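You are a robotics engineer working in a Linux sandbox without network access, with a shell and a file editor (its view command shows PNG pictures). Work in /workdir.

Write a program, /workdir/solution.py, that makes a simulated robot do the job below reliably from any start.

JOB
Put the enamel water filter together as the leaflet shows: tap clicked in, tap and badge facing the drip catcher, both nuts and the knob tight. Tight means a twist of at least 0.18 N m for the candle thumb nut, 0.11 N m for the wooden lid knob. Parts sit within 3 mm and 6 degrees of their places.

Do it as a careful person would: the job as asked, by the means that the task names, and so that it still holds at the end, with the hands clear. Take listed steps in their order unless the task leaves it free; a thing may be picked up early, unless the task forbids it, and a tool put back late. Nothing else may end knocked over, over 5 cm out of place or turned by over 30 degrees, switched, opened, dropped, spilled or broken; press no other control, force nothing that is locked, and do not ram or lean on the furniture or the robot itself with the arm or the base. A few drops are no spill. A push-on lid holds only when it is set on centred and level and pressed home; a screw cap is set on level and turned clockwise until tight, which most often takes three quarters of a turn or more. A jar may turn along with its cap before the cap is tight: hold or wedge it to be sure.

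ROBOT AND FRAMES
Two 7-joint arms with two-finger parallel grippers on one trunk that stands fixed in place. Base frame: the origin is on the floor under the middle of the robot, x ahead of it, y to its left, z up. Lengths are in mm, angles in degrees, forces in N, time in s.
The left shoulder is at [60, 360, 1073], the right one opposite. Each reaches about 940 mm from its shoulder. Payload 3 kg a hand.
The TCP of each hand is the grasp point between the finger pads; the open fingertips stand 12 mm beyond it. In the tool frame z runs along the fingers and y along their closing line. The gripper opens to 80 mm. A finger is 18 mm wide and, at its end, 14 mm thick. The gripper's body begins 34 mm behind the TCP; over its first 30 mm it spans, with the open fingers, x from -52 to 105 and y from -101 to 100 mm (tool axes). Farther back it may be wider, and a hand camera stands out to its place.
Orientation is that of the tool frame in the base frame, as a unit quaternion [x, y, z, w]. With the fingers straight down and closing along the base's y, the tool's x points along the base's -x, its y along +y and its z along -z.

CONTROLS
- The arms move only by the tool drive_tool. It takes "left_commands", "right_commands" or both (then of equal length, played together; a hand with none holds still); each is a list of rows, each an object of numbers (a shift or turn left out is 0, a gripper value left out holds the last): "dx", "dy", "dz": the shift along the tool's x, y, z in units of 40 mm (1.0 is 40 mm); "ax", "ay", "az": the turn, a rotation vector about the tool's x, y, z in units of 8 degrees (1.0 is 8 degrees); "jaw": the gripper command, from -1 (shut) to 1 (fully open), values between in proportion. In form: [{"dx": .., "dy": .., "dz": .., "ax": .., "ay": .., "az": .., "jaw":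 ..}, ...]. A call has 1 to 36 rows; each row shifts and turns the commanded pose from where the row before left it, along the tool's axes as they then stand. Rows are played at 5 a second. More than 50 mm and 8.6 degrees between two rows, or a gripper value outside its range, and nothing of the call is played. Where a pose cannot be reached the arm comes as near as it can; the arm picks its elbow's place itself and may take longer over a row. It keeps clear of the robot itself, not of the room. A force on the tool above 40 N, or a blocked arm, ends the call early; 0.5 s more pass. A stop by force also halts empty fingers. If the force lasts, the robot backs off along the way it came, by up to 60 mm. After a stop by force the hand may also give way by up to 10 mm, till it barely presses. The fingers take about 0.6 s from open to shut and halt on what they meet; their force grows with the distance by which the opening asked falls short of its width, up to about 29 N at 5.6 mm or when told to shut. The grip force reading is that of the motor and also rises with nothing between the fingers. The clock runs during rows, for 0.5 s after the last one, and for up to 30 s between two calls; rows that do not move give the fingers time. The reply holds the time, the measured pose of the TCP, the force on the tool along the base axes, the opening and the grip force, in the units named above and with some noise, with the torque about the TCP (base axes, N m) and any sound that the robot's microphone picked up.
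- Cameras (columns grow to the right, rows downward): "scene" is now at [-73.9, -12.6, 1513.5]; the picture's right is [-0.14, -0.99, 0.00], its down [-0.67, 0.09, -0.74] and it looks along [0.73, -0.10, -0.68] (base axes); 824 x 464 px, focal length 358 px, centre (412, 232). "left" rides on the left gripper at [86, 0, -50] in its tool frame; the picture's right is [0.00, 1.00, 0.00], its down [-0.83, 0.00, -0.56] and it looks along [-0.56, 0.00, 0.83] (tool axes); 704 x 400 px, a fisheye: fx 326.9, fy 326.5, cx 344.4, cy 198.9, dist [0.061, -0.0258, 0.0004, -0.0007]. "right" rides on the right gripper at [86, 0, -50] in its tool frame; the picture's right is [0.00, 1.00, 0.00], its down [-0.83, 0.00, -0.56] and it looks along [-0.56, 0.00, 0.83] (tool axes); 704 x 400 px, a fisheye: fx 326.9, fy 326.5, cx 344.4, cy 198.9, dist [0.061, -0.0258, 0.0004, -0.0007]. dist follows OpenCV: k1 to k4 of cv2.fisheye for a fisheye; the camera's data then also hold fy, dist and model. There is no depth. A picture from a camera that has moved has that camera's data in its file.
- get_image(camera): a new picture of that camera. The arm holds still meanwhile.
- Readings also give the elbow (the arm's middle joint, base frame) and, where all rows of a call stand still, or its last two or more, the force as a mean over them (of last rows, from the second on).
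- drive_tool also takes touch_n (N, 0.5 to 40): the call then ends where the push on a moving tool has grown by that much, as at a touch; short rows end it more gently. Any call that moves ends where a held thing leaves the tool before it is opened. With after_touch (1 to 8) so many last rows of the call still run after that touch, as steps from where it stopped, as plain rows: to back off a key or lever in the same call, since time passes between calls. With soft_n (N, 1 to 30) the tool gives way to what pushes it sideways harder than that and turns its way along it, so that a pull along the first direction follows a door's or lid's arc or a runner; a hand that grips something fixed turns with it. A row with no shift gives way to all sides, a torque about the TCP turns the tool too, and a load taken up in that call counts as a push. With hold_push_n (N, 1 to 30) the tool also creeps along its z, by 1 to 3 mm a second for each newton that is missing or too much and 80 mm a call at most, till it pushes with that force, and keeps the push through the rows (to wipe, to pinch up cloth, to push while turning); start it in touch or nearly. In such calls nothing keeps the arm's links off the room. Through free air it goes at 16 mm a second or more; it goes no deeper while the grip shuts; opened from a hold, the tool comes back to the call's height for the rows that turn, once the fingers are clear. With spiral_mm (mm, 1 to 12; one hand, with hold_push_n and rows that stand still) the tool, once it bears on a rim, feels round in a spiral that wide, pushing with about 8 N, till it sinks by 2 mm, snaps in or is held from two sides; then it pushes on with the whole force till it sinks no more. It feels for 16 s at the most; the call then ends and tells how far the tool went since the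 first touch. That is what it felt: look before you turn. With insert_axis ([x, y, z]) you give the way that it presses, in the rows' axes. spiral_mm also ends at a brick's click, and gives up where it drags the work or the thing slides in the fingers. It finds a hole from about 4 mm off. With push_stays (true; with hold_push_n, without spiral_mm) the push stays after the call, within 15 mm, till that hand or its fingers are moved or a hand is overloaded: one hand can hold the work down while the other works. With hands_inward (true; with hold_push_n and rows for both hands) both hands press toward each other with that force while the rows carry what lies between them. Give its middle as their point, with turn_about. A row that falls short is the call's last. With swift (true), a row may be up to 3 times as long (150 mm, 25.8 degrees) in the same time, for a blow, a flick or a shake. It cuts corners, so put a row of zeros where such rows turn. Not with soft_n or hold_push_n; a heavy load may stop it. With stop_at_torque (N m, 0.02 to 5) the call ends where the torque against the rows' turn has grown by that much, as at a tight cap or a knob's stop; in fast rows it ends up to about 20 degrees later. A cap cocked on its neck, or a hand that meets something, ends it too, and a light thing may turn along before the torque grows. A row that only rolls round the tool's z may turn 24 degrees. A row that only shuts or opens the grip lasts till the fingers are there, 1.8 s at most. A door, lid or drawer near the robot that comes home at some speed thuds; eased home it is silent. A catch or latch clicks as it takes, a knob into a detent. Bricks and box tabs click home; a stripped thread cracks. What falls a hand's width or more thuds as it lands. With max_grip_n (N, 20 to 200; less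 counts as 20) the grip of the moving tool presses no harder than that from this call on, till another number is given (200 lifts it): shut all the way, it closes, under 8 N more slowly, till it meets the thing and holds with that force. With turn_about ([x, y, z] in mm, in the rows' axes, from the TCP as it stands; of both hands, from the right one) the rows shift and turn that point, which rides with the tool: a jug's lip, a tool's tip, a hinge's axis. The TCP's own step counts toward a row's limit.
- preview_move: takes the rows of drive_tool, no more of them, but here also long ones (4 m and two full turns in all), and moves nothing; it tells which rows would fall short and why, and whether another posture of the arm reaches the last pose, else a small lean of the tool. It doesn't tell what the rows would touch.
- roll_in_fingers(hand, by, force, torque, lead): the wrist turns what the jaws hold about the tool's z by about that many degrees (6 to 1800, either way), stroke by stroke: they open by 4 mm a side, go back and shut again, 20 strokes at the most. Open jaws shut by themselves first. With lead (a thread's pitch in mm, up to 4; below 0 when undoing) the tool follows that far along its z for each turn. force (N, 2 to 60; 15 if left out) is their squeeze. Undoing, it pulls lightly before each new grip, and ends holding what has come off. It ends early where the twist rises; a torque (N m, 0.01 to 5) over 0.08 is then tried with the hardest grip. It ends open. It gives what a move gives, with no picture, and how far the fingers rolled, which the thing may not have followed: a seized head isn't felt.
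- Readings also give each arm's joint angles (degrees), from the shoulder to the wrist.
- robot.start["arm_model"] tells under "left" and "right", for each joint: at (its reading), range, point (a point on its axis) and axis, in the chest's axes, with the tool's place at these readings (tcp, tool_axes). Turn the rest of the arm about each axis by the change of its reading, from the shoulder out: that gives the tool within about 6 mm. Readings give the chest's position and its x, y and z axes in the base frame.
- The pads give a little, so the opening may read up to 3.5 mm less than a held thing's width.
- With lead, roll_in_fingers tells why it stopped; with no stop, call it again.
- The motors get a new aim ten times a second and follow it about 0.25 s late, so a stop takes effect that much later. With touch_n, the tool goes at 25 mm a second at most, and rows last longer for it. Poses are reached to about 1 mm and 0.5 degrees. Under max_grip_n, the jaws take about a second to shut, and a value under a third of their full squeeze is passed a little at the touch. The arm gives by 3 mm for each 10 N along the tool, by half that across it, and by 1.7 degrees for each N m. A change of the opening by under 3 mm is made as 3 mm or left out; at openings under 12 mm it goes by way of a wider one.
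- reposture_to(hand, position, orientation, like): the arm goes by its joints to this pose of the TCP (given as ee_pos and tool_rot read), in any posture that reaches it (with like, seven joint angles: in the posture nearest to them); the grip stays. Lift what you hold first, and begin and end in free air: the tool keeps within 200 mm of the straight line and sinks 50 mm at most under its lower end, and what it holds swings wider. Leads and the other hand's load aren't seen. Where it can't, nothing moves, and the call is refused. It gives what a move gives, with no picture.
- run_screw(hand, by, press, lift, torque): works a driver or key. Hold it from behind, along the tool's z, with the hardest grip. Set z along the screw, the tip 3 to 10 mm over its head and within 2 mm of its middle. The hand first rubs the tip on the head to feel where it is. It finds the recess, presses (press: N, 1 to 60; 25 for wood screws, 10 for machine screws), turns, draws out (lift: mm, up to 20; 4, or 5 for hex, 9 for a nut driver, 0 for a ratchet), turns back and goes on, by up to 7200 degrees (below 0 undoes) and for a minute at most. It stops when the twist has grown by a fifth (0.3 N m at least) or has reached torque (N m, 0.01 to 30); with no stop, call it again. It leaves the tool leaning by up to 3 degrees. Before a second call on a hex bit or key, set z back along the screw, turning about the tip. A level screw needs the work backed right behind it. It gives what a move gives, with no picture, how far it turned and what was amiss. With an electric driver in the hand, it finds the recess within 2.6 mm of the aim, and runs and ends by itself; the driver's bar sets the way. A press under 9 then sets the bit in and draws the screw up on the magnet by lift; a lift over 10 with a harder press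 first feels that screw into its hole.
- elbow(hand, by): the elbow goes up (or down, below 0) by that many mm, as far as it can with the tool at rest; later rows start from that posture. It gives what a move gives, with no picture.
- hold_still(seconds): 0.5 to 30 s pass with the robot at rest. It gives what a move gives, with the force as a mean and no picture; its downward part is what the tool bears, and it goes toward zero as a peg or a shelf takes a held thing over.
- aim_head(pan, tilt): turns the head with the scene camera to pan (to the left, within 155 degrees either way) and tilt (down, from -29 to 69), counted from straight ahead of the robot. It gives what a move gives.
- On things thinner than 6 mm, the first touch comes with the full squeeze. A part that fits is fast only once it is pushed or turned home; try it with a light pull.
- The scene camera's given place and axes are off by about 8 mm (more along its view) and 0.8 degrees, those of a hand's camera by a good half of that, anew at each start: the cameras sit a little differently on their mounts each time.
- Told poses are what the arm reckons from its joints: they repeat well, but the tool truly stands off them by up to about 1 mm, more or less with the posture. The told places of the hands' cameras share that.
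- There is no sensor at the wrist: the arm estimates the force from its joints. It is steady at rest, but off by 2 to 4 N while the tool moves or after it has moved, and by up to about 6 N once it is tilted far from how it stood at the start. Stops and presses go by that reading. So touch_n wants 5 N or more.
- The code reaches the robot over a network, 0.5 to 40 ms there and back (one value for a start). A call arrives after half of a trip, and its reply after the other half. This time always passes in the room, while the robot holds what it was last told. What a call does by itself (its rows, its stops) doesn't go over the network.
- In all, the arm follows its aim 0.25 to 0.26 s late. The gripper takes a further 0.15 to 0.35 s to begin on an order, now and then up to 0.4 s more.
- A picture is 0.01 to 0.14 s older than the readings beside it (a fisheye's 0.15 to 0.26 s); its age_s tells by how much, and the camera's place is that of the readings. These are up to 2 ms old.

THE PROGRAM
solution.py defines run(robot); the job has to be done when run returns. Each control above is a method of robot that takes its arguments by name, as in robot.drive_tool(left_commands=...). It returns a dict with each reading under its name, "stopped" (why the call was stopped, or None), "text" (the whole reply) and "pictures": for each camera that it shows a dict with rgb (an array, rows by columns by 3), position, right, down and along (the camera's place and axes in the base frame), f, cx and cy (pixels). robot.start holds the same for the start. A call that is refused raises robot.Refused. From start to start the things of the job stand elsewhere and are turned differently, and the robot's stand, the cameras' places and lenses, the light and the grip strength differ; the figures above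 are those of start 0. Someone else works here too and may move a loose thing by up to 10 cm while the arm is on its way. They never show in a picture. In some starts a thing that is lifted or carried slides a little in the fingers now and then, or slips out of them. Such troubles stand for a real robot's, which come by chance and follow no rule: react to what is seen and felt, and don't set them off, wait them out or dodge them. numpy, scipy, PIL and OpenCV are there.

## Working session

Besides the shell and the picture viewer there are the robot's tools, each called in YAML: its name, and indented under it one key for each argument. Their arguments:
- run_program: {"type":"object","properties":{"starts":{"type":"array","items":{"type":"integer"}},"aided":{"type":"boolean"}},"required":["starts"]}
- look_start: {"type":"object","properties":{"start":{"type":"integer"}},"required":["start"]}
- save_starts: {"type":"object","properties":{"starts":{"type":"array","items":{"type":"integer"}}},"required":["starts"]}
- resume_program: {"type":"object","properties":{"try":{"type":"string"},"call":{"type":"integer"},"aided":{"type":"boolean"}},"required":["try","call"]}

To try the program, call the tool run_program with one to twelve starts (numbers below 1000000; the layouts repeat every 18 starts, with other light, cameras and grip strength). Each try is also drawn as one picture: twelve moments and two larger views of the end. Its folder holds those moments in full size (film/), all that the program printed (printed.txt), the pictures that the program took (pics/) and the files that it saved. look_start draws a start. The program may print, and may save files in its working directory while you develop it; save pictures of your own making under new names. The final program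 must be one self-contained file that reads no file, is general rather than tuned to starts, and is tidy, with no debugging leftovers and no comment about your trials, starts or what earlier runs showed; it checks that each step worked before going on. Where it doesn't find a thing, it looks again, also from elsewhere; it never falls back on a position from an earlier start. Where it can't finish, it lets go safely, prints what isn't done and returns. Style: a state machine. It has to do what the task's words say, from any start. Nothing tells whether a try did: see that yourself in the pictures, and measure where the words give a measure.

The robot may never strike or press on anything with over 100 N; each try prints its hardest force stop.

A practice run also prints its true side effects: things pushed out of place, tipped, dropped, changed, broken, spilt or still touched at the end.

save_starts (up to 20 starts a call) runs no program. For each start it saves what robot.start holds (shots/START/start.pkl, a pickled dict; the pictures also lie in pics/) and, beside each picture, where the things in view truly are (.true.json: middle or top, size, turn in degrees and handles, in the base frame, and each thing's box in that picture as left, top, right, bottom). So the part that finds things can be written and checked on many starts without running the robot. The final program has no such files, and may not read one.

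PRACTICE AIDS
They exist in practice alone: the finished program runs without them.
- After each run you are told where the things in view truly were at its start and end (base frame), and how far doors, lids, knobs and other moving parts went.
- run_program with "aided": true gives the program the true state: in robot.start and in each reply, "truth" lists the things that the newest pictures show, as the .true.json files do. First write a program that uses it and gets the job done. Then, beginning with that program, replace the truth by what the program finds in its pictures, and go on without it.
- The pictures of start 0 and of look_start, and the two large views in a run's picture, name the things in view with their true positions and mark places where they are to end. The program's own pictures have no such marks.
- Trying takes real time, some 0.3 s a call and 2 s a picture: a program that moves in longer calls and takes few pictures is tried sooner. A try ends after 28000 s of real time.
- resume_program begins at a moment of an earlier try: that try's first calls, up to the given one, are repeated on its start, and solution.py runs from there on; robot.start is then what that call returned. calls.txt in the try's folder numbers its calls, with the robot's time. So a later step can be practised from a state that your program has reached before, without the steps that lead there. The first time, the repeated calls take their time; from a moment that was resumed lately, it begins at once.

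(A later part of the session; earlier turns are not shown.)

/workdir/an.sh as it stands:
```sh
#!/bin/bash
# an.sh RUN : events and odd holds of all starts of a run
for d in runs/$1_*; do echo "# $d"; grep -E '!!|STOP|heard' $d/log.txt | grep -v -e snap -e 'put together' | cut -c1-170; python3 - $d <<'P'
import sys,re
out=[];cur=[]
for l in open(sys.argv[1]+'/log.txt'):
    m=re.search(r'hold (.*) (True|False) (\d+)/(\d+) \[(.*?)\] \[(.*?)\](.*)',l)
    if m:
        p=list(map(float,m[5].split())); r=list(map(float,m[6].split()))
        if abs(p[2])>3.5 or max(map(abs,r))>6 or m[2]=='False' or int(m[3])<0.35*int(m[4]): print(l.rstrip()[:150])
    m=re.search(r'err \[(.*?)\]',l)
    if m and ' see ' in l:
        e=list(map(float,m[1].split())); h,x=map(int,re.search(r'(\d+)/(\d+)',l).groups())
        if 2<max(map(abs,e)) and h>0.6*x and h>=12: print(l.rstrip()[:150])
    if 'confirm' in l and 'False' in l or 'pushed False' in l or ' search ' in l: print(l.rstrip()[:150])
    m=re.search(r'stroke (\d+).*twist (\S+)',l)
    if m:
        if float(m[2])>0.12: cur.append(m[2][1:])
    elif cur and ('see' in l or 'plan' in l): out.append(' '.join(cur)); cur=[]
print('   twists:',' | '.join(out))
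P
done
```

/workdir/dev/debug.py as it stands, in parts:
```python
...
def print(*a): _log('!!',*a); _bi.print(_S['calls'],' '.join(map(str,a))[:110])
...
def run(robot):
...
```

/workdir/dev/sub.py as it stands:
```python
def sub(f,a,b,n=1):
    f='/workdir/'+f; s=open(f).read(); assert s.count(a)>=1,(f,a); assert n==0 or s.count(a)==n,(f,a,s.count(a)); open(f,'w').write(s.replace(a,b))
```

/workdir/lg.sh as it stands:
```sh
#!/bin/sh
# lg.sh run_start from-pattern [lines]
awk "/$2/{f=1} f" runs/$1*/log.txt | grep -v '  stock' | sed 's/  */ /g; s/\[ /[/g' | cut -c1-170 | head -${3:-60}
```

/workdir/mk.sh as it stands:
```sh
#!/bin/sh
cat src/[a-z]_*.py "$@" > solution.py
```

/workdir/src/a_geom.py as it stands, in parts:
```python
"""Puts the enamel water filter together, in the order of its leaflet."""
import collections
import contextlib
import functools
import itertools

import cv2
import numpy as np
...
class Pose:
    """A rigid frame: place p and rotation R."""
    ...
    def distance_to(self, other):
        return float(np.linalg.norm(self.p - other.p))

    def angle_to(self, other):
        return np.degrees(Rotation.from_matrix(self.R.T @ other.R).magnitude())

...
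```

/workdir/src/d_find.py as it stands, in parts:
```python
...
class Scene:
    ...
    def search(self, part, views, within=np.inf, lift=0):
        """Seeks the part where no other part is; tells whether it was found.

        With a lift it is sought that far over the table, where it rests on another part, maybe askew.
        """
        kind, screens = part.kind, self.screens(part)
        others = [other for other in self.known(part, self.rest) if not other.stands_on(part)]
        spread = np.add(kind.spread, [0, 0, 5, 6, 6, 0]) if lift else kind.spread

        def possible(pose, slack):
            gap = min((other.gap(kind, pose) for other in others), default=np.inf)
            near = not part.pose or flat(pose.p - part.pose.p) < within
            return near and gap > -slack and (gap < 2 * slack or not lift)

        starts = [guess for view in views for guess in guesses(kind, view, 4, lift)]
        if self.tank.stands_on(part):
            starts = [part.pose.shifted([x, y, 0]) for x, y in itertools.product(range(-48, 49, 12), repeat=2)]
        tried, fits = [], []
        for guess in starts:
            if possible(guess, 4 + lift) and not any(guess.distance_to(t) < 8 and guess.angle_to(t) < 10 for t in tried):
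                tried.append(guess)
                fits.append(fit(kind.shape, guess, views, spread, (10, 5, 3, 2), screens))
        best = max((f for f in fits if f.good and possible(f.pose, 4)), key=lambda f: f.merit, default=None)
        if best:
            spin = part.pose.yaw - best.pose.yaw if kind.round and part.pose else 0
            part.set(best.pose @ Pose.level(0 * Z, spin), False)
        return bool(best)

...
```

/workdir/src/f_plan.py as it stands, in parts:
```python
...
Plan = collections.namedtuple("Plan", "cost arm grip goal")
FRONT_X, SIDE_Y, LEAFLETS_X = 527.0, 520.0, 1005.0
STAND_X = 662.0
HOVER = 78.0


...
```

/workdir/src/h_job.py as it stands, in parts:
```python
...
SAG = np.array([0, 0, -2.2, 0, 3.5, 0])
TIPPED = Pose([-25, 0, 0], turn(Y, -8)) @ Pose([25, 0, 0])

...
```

run_program:
  starts: [1015,1013,2021,1027]
  aided: true

```text
start 1015: the program ran to its end; ended at 1841 s after 1093 calls; force stops 0; side effects: none; picture: runs/072_start1015/film.png
truly, at the start (base frame, mm): oak filter stand middle [820.0, 33.0, 767.0], turned -94.0 degrees; drip catcher middle [687.0, 280.0, 741.0], turned -136.0 degrees; enamel tank middle [839.0, 280.0, 790.0], turned -91.0 degrees; enamel top chamber middle [816.0, -210.0, 790.0], turned -87.0 degrees; candle seal middle [571.0, -114.0, 735.0], turned 109.0 degrees; filter candle middle [654.0, -122.0, 766.0], turned -153.0 degrees; candle seal middle [854.0, -342.0, 735.0], turned -156.0 degrees; filter candle middle [648.0, -346.0, 766.0], turned 51.0 degrees; enamel lid middle [824.0, 542.0, 755.0], turned -45.0 degrees; push-in tap middle [695.0, 371.0, 772.0], turned -81.0 degrees; candle thumb nut middle [628.0, 8.0, 737.0], turned -14.0 degrees; candle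 thumb nut middle [648.0, -280.0, 737.0], turned -67.0 degrees; wooden lid knob middle [665.0, -412.0, 741.0], turned 74.0 degrees; tap rest middle [687.0, 370.0, 742.0], turned -81.0 degrees
truly, at the end (base frame, mm): oak filter stand middle [666.0, 20.0, 767.0], turned -90.0 degrees; drip catcher middle [562.0, 21.0, 755.0], turned -90.0 degrees; enamel tank middle [708.0, 22.0, 856.0], turned -88.0 degrees; enamel top chamber middle [707.0, 20.0, 966.0], turned -90.0 degrees; enamel lid middle [706.0, 22.0, 1044.0], turned -151.0 degrees; push-in tap middle [590.0, 18.0, 837.0], turned -88.0 degrees; wooden lid knob middle [706.0, 22.0, 1070.0], turned 178.0 degrees; tap rest middle [687.0, 370.0, 742.0], turned -81.0 degrees
truly, parts that move: yellow mailer right inner wall turns from 90 (shut) to 0 (open) degrees: 0 at the start, 0 to 0 on the way, 0 at the end
1093 The water filter is put together.

start 1013: the program ran to its end; ended at 1998 s after 1187 calls; force stops 0; side effects: none; picture: runs/072_start1013/film.png
truly, at the start (base frame, mm): oak filter stand middle [776.0, 90.0, 767.0], turned -90.0 degrees; drip catcher middle [608.0, 270.0, 741.0], turned 20.0 degrees; enamel tank middle [803.0, 307.0, 790.0], turned -92.0 degrees; enamel top chamber middle [889.0, -171.0, 790.0], turned -21.0 degrees; candle seal middle [651.0, -84.0, 735.0], turned -33.0 degrees; filter candle middle [582.0, -45.0, 766.0], turned -119.0 degrees; candle seal middle [583.0, 157.0, 735.0], turned 59.0 degrees; filter candle middle [628.0, -154.0, 766.0], turned -41.0 degrees; enamel lid middle [801.0, 549.0, 755.0], turned -135.0 degrees; push-in tap middle [624.0, 451.0, 772.0], turned -92.0 degrees; candle thumb nut middle [728.0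, -194.0, 737.0], turned 9.0 degrees; candle thumb nut middle [617.0, -340.0, 737.0], turned -172.0 degrees; wooden lid knob middle [691.0, -311.0, 741.0], turned 60.0 degrees; tap rest middle [616.0, 451.0, 742.0], turned -92.0 degrees
truly, at the end (base frame, mm): oak filter stand middle [667.0, -4.0, 767.0], turned -88.0 degrees; drip catcher middle [563.0, -8.0, 755.0], turned -88.0 degrees; enamel tank middle [711.0, -2.0, 856.0], turned -88.0 degrees; enamel top chamber middle [710.0, -2.0, 966.0], turned -89.0 degrees; enamel lid middle [710.0, -2.0, 1044.0], turned 134.0 degrees; push-in tap middle [593.0, -6.0, 837.0], turned -88.0 degrees; wooden lid knob middle [710.0, -2.0, 1070.0], turned 116.0 degrees; tap rest middle [616.0, 451.0, 742.0], turned -92.0 degrees
417 place_candles: the filter candle is no longer in the fingers
1187 The water filter is put together.

start 2021: the program ran to its end; ended at 1919 s after 1127 calls; force stops 0; side effects: none; picture: runs/072_start2021/film.png
truly, at the start (base frame, mm): oak filter stand middle [776.0, 90.0, 767.0], turned -90.0 degrees; drip catcher middle [608.0, 270.0, 741.0], turned 20.0 degrees; enamel tank middle [803.0, 307.0, 790.0], turned -92.0 degrees; enamel top chamber middle [889.0, -171.0, 790.0], turned -21.0 degrees; candle seal middle [651.0, -84.0, 735.0], turned -33.0 degrees; filter candle middle [582.0, -45.0, 766.0], turned -119.0 degrees; candle seal middle [583.0, 157.0, 735.0], turned 59.0 degrees; filter candle middle [628.0, -154.0, 766.0], turned -41.0 degrees; enamel lid middle [801.0, 549.0, 755.0], turned -135.0 degrees; push-in tap middle [624.0, 451.0, 772.0], turned -92.0 degrees; candle thumb nut middle [728.0, -194.0, 737.0], turned 9.0 degrees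; candle thumb nut middle [617.0, -340.0, 737.0], turned -172.0 degrees; wooden lid knob middle [691.0, -311.0, 741.0], turned 60.0 degrees; tap rest middle [616.0, 451.0, 742.0], turned -92.0 degrees
truly, at the end (base frame, mm): oak filter stand middle [665.0, -5.0, 767.0], turned -88.0 degrees; drip catcher middle [561.0, -8.0, 755.0], turned -88.0 degrees; enamel tank middle [708.0, -2.0, 856.0], turned -88.0 degrees; enamel top chamber middle [708.0, -1.0, 966.0], turned -89.0 degrees; enamel lid middle [709.0, -2.0, 1044.0], turned 122.0 degrees; push-in tap middle [590.0, -6.0, 837.0], turned -88.0 degrees; wooden lid knob middle [709.0, -2.0, 1070.0], turned 15.0 degrees; tap rest middle [616.0, 451.0, 742.0], turned -92.0 degrees
161 place_tank: the tank is no longer in the fingers
1127 The water filter is put together.

start 1027: the program ran to its end; ended at 1865 s after 1101 calls; force stops 0; side effects: none; picture: runs/072_start1027/film.png
truly, at the start (base frame, mm): oak filter stand middle [769.0, 41.0, 767.0], turned -87.0 degrees; drip catcher middle [574.0, 310.0, 741.0], turned -89.0 degrees; enamel tank middle [818.0, 308.0, 790.0], turned -106.0 degrees; enamel top chamber middle [833.0, -172.0, 790.0], turned -92.0 degrees; candle seal middle [583.0, -61.0, 735.0], turned 13.0 degrees; filter candle middle [738.0, -372.0, 766.0], turned -11.0 degrees; candle seal middle [674.0, -234.0, 735.0], turned -14.0 degrees; filter candle middle [627.0, -134.0, 766.0], turned -55.0 degrees; enamel lid middle [745.0, 581.0, 755.0], turned 152.0 degrees; push-in tap middle [615.0, 412.0, 772.0], turned -104.0 degrees; candle thumb nut middle [585.0, 23.0, 737.0], turned -75.0 degrees; candle thumb nut middle [635.0, -373.0, 737.0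], turned 100.0 degrees; wooden lid knob middle [866.0, -330.0, 741.0], turned 96.0 degrees; tap rest middle [607.0, 414.0, 742.0], turned -104.0 degrees
truly, at the end (base frame, mm): oak filter stand middle [665.0, 12.0, 767.0], turned -83.0 degrees; drip catcher middle [561.0, 2.0, 755.0], turned -83.0 degrees; enamel tank middle [709.0, 17.0, 856.0], turned -84.0 degrees; enamel top chamber middle [710.0, 17.0, 966.0], turned -83.0 degrees; enamel lid middle [710.0, 18.0, 1044.0], turned 57.0 degrees; push-in tap middle [591.0, 6.0, 837.0], turned -84.0 degrees; wooden lid knob middle [710.0, 18.0, 1070.0], turned 135.0 degrees; tap rest middle [607.0, 414.0, 742.0], turned -104.0 degrees
truly, parts that move: yellow mailer right inner wall turns from 90 (shut) to 0 (open) degrees: 0 at the start, 0 to 0 on the way, 0 at the end
1101 The water filter is put together.
```

```bash
cd /workdir; ./an.sh 072; ./lg.sh 072_start1015 '== place_lid' 22; grep -a -B4 -A10 "no longer" runs/072_start1013/log.txt | cut -c1-170
```

```text
# runs/072_start1013
 417  714     STOP stopped in row 6 (right hand): the held thing left the tool; the commanded pose is now the measured one
 417  714 !! place_candles: the filter candle is no longer in the fingers
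 440  743     search fallen candle True {'lift': 0} [ 733.3 -335.3  730. ] tilt 0.0 err [ 0.3 -0.3  0.5] yaw -0.4 tilt 90
 481  838     search stand False {} [666.   -3.9 730. ] tilt 0.0 err [-0.   0.1  0. ] yaw 0.3
 481  838     search fallen candle False {} [ 794.1 -401.3  730. ] tilt 0.0 err [0.1 0.7 0.5] yaw 179.6 tilt 90
 481  838     search thumb nut False {} [ 727.6 -194.9  730. ] tilt 0.0 err [-0.4 -0.9  0. ]
 490  852     hold filter candle True 47/47 [ 8.9  0.4 -6.3] [ 0.4 -9.6  0.5] err [0.2 0.9 0.8]
   twists: .29 .35 | .30 | .14 .21 .21
# runs/072_start1015
   twists: .15 .32 | .17 .15 .36 | .26
# runs/072_start1027
 436  772     search thumb nut True {} [705.9 218.3 730. ] tilt 0.0 err [-1.1  0.3  0. ]
   twists: .22 .27 .24 | .19 .43 | .15 .17 .29
# runs/072_start2021
 161  317     STOP stopped in row 5 (left hand): the held thing left the tool; the commanded pose is now the measured one
 161  317 !! place_tank: the tank is no longer in the fingers
 350  609     see top chamber 91/108 [707.9   0.1 907.2]  err [-0.1  2.1  1.2] yaw 0.3
   twists: .16 .25 .41 | .18 .37 | .14 .23 .26
 914 1546 == place_lid
 914 1546 plan lid 1.9 left [823. 542. 770.] yaw 15 lean 10 -> [707. 20. 1059.] yaw -90 lean 10
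 919 1553 see lid 60/60 [824.1 541.4 729.9] err [0.1 -0.6 0.4]
 923 1562 see lid 29/36 [824.2 541.8 730.4] err [0.2 -0.2 0.9]
 929 1569 route 824,541,805 824,241,805 824,241,1095 707,19,1095 707,19,1080
 933 1581 hold lid True 30/36 [-0.1 0. -0.4] [0.1 -0.5 0.1] err [-0.2 -1. 0.2]
 933 1581 see top chamber 0/2 [707.3 19.8 906. ] err [0.3 -0.2 0. ] yaw -0.7
 936 1583 hold lid True 28/35 [-0.2 -0.1 -0.3] [-0. -0.4 0.1] err [-0. -1. 0.5]
 936 1583 see top chamber 0/0 [707.3 19.8 906. ] err [0.3 -0.2 0. ] yaw -0.7
 938 1590 lowered to 0.3 above [707.7 19.8 1058.9] F [0. -0.5 1.2] open 23.5
 943 1598 see lid 57/57 [708. 20.2 1018.7] tilt 0.1 err [-0. -0.8 0.2]
 943 1598 confirm lid True
 943 1598 == fit_knob
 943 1598 plan lid knob 3.8 right [665. -413. 747.] yaw 0 lean 0 -> [708. 20. 1080.] yaw 105 lean 0
 949 1607 see lid knob 48/48 [664.2 -411.9 730.9] err [-0.8 0.1 0.9]
 953 1615 see lid knob 48/48 [663.8 -411.7 730.8] err [-1.2 0.3 0.8]
 956 1619 route 663,-411,782 663,-281,782 663,-281,1096 708,20,1096 708,20,1096
 960 1630 hold lid knob True 32/34 [0.2 0.2 -0.9] [0.1 0.1 0.3] err [-0.7 -1.2 0.7]
 960 1630 see lid 49/51 [707.1 21.3 1019.4] err [-0.9 0.3 0.9]
 966 1635 hold lid knob True 34/34 [0.2 0.3 -0.7] [0.1 0.1 0.3] err [-0.7 -1.3 1. ]
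 966 1635 see lid 46/48 [707.2 21. 1019.2] err [-0.8 -0. 0.7]
 970 1638 hold lid knob True 32/34 [0.3 0.3 -0.7] [0.1 0.1 0.3] err [-0.7 -1.1 0.3] tilt 1
 406  698     see filter candle 80/80 [ 794.2 -383.7  730.5]  err [0.2 0.3 0.5]
 410  706     see filter candle 79/80 [ 794.5 -383.7  730.5]  err [0.5 0.3 0.5]
 416  712    route 794,-383,833 794,-253,833 794,-253,1121 710,-40,1121 710,-40,1106
 417  714     STOP stopped in row 6 (right hand): the held thing left the tool; the commanded pose is now the measured one
 417  714 !! place_candles: the filter candle is no longer in the fingers
 417  714 == recover
 417  714 == take_stock
 440  743     search fallen candle True {'lift': 0} [ 733.3 -335.3  730. ] tilt 0.0 err [ 0.3 -0.3  0.5] yaw -0.4 tilt 90
 440  743   stock missing []
 447  751     see stand 218/253 [666.   -3.9 730.2]  err [-0.   0.1  0.2] yaw 0.3
 447  751     see top chamber 141/154 [708.4  -2.3 906.2]  err [ 0.4 -0.3  0.2] yaw -0.5
 447  751     turn tank True 3.8 52/54 err [-1.3  0.3  0. ] yaw -0.2
 447  751     turn top chamber True 3.4 40/40 err [ 0.4 -0.3  0. ] yaw -0.6
 447  751 == stand_up
 447  751   plan fallen candle NONE
```

```bash
cd /workdir; tail -2 runs/061_start1015/calls.txt; cat runs/061_start1015/printed.txt | head; cat dev/snap.py; python3 dev/snap.py 072_start1015 914 -n1 > /tmp/s.py; cat > dev/x14.py <<'EOF'
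_old_restore=_restore
def _restore(job):
    T={}
    for t in job.arms[0].robot.get_image(camera='scene')['truth']: T.setdefault(t['name'],[]).append((t['centre'],t['yaw']))
    for n in ('oak filter stand','drip catcher','enamel tank','enamel top chamber','enamel lid','wooden lid knob','push-in tap','tap rest'):
        if n in T: _SNAP['T'][n]=T[n]
    d=np.array(_SNAP['T']['enamel top chamber'][0][0])-[707,20,966]
    for n in ('candle seal','filter candle','candle thumb nut'): _SNAP['T'][n]=[(np.array(c)+d,y) for c,y in _SNAP['T'][n]]
    _bi.print(_SNAP['T']['enamel lid'],d); _old_restore(job)
def experiment(job):
    job.fit_knob=lambda:None
    job.run()
EOF
./mk.sh dev/debug.py /tmp/s.py dev/x14.py; cut -c1-1500 /tmp/s.py
```

```text
1040 1637.9 s get_image
1041 1643.6 s drive_tool
place_candles: the filter candle is no longer in the fingers
place_lid: no hand can take the lid to its place
place_lid: no hand can take the lid to its place
place_lid: no hand can take the lid to its place
place_lid: no hand can take the lid to its place
place_lid: no hand can take the lid to its place
Not done: lid, lid knob
# snap.py run call  -> code that restores the job's state from the truth seen up to that call
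import sys,glob,pickle,numpy as np
d=glob.glob('/workdir/runs/%s*'%sys.argv[1])[0]; lens={}; T={}
with open(d+'/views.pkl','rb') as f:
    while True:
        try: m=pickle.load(f)
        except EOFError: break
        if m['call']>int(sys.argv[2]): break
        lens[m['side']]=(m['mount'].round(2).tolist(),m['gains'].round(3).tolist()); busy=m['side']
        by={}
        for t in m['truth']: by.setdefault(t['name'],[]).append((list(t['centre']),t.get('yaw',0)))
        for n,L in by.items():
            old=T.get(n,[]); two=n in('candle seal','filter candle','candle thumb nut')
            if not two or len(L)==2 or not old: T[n]=L
            elif len(old)==1: T[n]=L+[o for o in old if np.linalg.norm(np.subtract(o[0],L[0][0]))>20]
            else:
                k=int(np.argmin([np.linalg.norm(np.subtract(o[0],L[0][0])) for o in old])); old[k]=L[0]
print('_SNAP=%r'%dict(lens=lens,T=T,busy=busy,placed=sys.argv[3].split(',') if len(sys.argv)>3 else []))
_SNAP={'lens': {'left': ([-0.86, 3.75, 2.96, 0.24, 0.34, -0.16], [1.0240000486373901, 0.9909999966621399, 0.9860000014305115]), 'right': ([3.8, 1.03, -3.32, 0.04, -0.09, -0.15], [1.0010000467300415, 0.9750000238418579, 1.0260000228881836])}, 'T': {'oak filter stand': [([666.0, 20.0, 767.0], -90.0)], 'drip catcher': [([562.0, 21.0, 755.0], -90.0)], 'enamel tank': [([708.0, 22.0, 856.0], -88.0)], 'enamel top chamber': [([707.0, 20.0, 966.0], -89.0)], 'candle seal': [([707.0, 59.0, 925.0], 107.0), ([708.0, -17.0, 925.0], 176.0)], 'filter candle': [([707.0, 60.0, 966.0], -167.0), ([708.0, -19.0, 966.0], 51.0)], 'enamel lid': [([824.0, 542.0, 755.0], -45.0)], 'push-in tap': [([590.0, 18.0, 837.0], -88.0)], 'candle thumb nut': [([708.0, -19.0, 1009.0], -108.0), ([707.0, 59.0, 1009.0], 58.0)], 'wooden lid knob': [([665.0,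 -412.0, 741.0], 74.0)], 'tap rest': [([687.0, 370.0, 742.0], -81.0)], 'bean packet': [([728.0, 790.0, 750.0], -6.0)], 'leaflet': [([1121.0, 343.0, 863.0], -92.0)]}, 'busy': 'left', 'placed': ['-n1']}
```

resume_program:
  try: "061_start1015"
  call: 1041
  aided: true

```text
start 1015: the program ran to its end; ended at 1705 s after 38 calls; force stops 0; side effects: none; picture: runs/073_start1015/film.png
truly, at the start (base frame, mm): oak filter stand middle [820.0, 33.0, 767.0], turned -94.0 degrees; drip catcher middle [687.0, 280.0, 741.0], turned -136.0 degrees; enamel tank middle [839.0, 280.0, 790.0], turned -91.0 degrees; enamel top chamber middle [816.0, -210.0, 790.0], turned -87.0 degrees; candle seal middle [571.0, -114.0, 735.0], turned 109.0 degrees; filter candle middle [654.0, -122.0, 766.0], turned -153.0 degrees; candle seal middle [854.0, -342.0, 735.0], turned -156.0 degrees; filter candle middle [648.0, -346.0, 766.0], turned 51.0 degrees; enamel lid middle [824.0, 542.0, 755.0], turned -45.0 degrees; push-in tap middle [695.0, 371.0, 772.0], turned -81.0 degrees; candle thumb nut middle [628.0, 8.0, 737.0], turned -14.0 degrees; candle thumb nut middle [648.0, -280.0, 737.0], turned -67.0 degrees; wooden lid knob middle [665.0, -412.0, 741.0], turned 74.0 degrees; tap rest middle [687.0, 370.0, 742.0], turned -81.0 degrees
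truly, at the end (base frame, mm): oak filter stand middle [666.0, 21.0, 767.0], turned -89.0 degrees; drip catcher middle [562.0, 20.0, 755.0], turned -89.0 degrees; enamel tank middle [709.0, 23.0, 856.0], turned -89.0 degrees; enamel top chamber middle [708.0, 22.0, 966.0], turned -89.0 degrees; enamel lid middle [709.0, 23.0, 1044.0], turned -44.0 degrees; push-in tap middle [590.0, 20.0, 837.0], turned -89.0 degrees; wooden lid knob middle [665.0, -412.0, 741.0], turned 74.0 degrees
[([902.0, 599.0, 755.0], -45.0)] [1. 2. 0.]
```

```bash
cd /workdir; ./lg.sh 073 '== place_lid' 40
```

```text
 8 1652 == place_lid
 8 1652 plan lid 8.9 left [902. 599. 770.] yaw -150 lean 45 -> [708. 22. 1059.] yaw -149 lean 45
 13 1661 see lid 42/42 [901.7 598.7 730.2] err [-0.3 -0.3 0.7]
 17 1669 see lid 30/30 [901.2 598.4 730.3] err [-0.8 -0.6 0.8]
 22 1675 route 901,598,804 901,298,804 901,298,1096 707,21,1096 707,21,1081
 26 1686 hold lid True 39/39 [-0.4 0. 1.3] [-0. 0.5 0.1] err [-0.5 -0.9 0.1]
 26 1686 see top chamber 0/0 [708.4 21.9 906. ] err [0.4 -0.1 0. ] yaw -0.1
 30 1690 hold lid True 19/20 [-0.4 0. 1.3] [-0. 0.5 0.1] err [-0.7 -0.4 0.4] tilt 1
 30 1690 see top chamber 0/0 [708.4 21.9 906. ] err [0.4 -0.1 0. ] yaw -0.1
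 32 1696 lowered to 0.0 above [707.7 21.4 1060.2] F [2. 0.9 0.7] open 23.0
 37 1705 see lid 57/58 [709.2 22.2 1019.2] tilt 0.0 err [0.2 -0.8 0.7]
 37 1705 confirm lid True
 37 1705 end; cpu 2 s
```

```bash
cd /workdir; ./mk.sh; python3 dev/unused.py; awk 'length>120{print FILENAME": "FNR": "length}' src/*.py; python3 -m pyflakes solution.py 2>&1 | head; grep -n "#" solution.py | cut -c1-150; grep -n -i -E "open\(|truth|debug|start [0-9]|trial|pickle" solution.py; wc -l solution.py; sed -n '/^class Planner/,/def effort/p' solution.py
```

```text
[917] 2119
src/d_find.py: 190: 121
python3.13: No module named pyflakes
24:# ---------------------------------------------------------------- geometry
104:# ---------------------------------------------------------------- pictures
230:# ---------------------------------------------------------------- edge models
422:# ---------------------------------------------------------------- the parts
730:# ---------------------------------------------------------------- finding parts
990:# ---------------------------------------------------------------- arms
996:# The gripper as spheres (x, y, z, radius) in the tool frame; a finger's y counts from its pad.
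1002:# The forearm as spheres (share of the way from wrist to elbow, offset to the left, radius).
1159:# ---------------------------------------------------------------- planning
1359:# ---------------------------------------------------------------- handling
1663:# ---------------------------------------------------------------- the job
1665:# A thread ends at top in its base's frame and takes its part travel mm above the part's place.
1666:# The fingers hold the part at grip over its foot. It counts as tight after two twists (N m) above firm
1667:# or one above sure; both lie above the twist that is asked for by more than the reading's noise.
1671:# A tap that slides in the fingers sinks (mm) and lets its stem droop (degrees) in about this proportion.
2119 solution.py
class Planner:
    """Chooses ways, grips and places that keep the arms clear of the scene."""

    def __init__(self, scene, arms):
        self.scene, self.arms = scene, arms
        self.immovable = {scene.tap, scene.rest}

    def gaps(self, arm, poses, opening, but=(), loaded=False, since=None):
        """For each pose, how near the arm (with its load, if loaded) comes to anything."""
        spheres = np.array([arm.body(pose, opening, since) for pose in poses])
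        gaps = np.minimum(LEAFLETS_X - spheres[..., 0], spheres[..., 2] - TABLE)
        gaps[:, :2 * len(FINGER)] = np.inf
        if loaded:
            cloud = np.array([(pose @ arm.hold)(arm.load.kind.cloud) for pose in poses])
            spheres = np.hstack([spheres, np.pad(cloud, ((0, 0), (0, 0), (0, 1)))])
            gaps = np.hstack([gaps, np.full(cloud.shape[:2], np.inf)])
        centres, radii = spheres[..., :3], spheres[..., 3]
        for part in self.scene.known(*but):
            near = np.linalg.norm((centres - part.pose.p)[..., :2], axis=-1) < part.kind.radius + radii + 40
            if near.any():
                gaps[near] = np.minimum(gaps[near], part.distance(centres[near]))
        return (gaps - radii).min(1)

    def room(self, points, part):
        """How much of the table is free for a part below these points; tall things take up more of it."""
        below = points * (X + Y) + Z * (TABLE + 10)
        return np.min([other.distance(below) - other.kind.height / 6 for other in self.scene.known(part)], 0)

    def peril(self, points, load):
        """How bad these points are for a load: the higher, the nearer other things or an edge, the worse."""
        height = np.minimum(points[:, 2] - TABLE, 240)
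        scatter = 30 + load.kind.radius + height / 3
        room = np.maximum(self.room(points, load), 0)
        edge = np.minimum(points[:, 0] - FRONT_X, SIDE_Y - np.abs(points[:, 1]))
        return height / 90 + np.maximum(scatter - room, 0) / 40 + np.maximum(60 + height / 3 - edge, 0) / 15

    def ways(self, arm, target):
        """Ways to a target over, round or past things; a load may also go low at first."""
        start = arm.aim

        def exits(pose, z):
            inward = unit(at_height(arm.shoulder - pose.p, 0))
            return [Pose(at_height(pose.p + pull * inward, z), pose.R) for pull in (0, 60, 130)]

        leads = [start.shifted(far * heading(side)) for far in (60, 130, 210, 300) for side in range(0, 360, 30)]
        leads = [lead for lead in leads if arm.load and arm.strain(lead) < 3
                 and self.gaps(arm, [lead], arm.opening, [arm.load], True)[0] > 10]
        low = max(start.p[2], target.p[2])
        yield [target]
        for z in (low, low + 15, *range(int(low) + 40, 1170, 50)):
            for last in exits(target, z):
                for first in exits(start, z):
                    middle = arm.between(first, last, 1e3, 1e3)[0]
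                    yield [first, last, target]
                    yield [first, Pose([540, (first.p[1] + last.p[1]) / 2, z], middle.R), last, target]
                for lead in leads:
                    yield [lead, Pose(at_height(lead.p, z), lead.R), last, target]

    def route(self, arm, target):
        """The waypoints of a short, roomy and safe way to the target, or None."""
        start, load = arm.aim, arm.load

        def price(way):
            points = np.array([pose(arm.hold.p) if load else pose.p for pose in (start, *way)])
            passed = np.linspace(points[:-1], points[1:], 7).reshape(-1, 3)
            extra = self.peril(passed, load).reshape(7, -1).mean(0) if load else 0
            return np.sum(np.linalg.norm(np.diff(points, axis=0), axis=1) * (1 + extra))

        first_gap, last_gap = self.gaps(arm, [start, target], arm.opening, [load], bool(load))
        least = min(3.0, first_gap - 0.5, max(last_gap - 0.5, 0))
        best_cost, best = np.inf, None
        for cost, way in sorted(((price(way), way) for way in self.ways(arm, target)), key=lambda each: each[0]):
            if cost > best_cost:
                break
            legs = [arm.between(a, b, 20, 10) for a, b in zip([start, *way], way)]
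            cost += 30 * max(arm.strain(pose) for pose in sum(legs, [])[len(way) > 1:])
            fresh = [start] * (len(way) - 1) + [way[-2] if dives(way) else start]
            for leg, since in zip(legs, fresh):
                if cost < best_cost:
                    gaps = self.gaps(arm, leg, arm.opening, [load], bool(load), since)
                    cost += 4 * np.maximum(30 - gaps, 0).sum() if gaps.min() > least else np.inf
            if cost < best_cost:
                best_cost, best = cost, way
        return best

    def effort(self, arm, pose, rise, opening, but):
```

```bash
cd /workdir; python3 - <<'EOF'
import sys
sys.path.insert(0,'/workdir/dev')
from sub import sub
sub('src/d_find.py','''            if possible(guess, 4 + lift) and not any(guess.distance_to(t) < 8 and guess.angle_to(t) < 10 for t in tried):
''','''            fresh = not any(guess.distance_to(t) < 8 and guess.angle_to(t) < 10 for t in tried)
            if fresh and possible(guess, 4 + lift):
''')
sub('src/f_plan.py','''FRONT_X, SIDE_Y, LEAFLETS_X = 527.0, 520.0, 1005.0
STAND_X = 662.0
HOVER = 78.0
''','''# The table's edges and the leaflets at its back bound the room for the work.
FRONT_X, SIDE_Y, LEAFLETS_X = 527.0, 520.0, 1005.0
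# With the stand at this depth, both hands reach over the whole filter.
STAND_X = 662.0
# From this high over any grip the fingertips clear a standing candle.
HOVER = 78.0
''')
sub('src/h_job.py','''TIPPED = Pose(''','''# The drip catcher, tipped about its near edge.
TIPPED = Pose(''')
sub('src/a_geom.py','''"""Puts the enamel water filter together, in the order of its leaflet."""
''','''"""Puts the enamel water filter together, in the order of its leaflet.

The hand cameras find the parts by colour and measure them by their edges. Job is the state
machine; after a setback it frees the hands, surveys the table again and goes on from there.
Lengths are in mm and angles in degrees, in the base frame unless said otherwise.
"""
''')
EOF
./mk.sh; python3 dev/unused.py; python3 -c "
import runpy; m=runpy.run_path('solution.py'); print('ok',m['run'])"; cp solution.py final_b.py; rm -rf src_bak_074; cp -r src src_bak_074
```

```text
[] 2129
ok <function run at 0x7f7f00a409a0>
```

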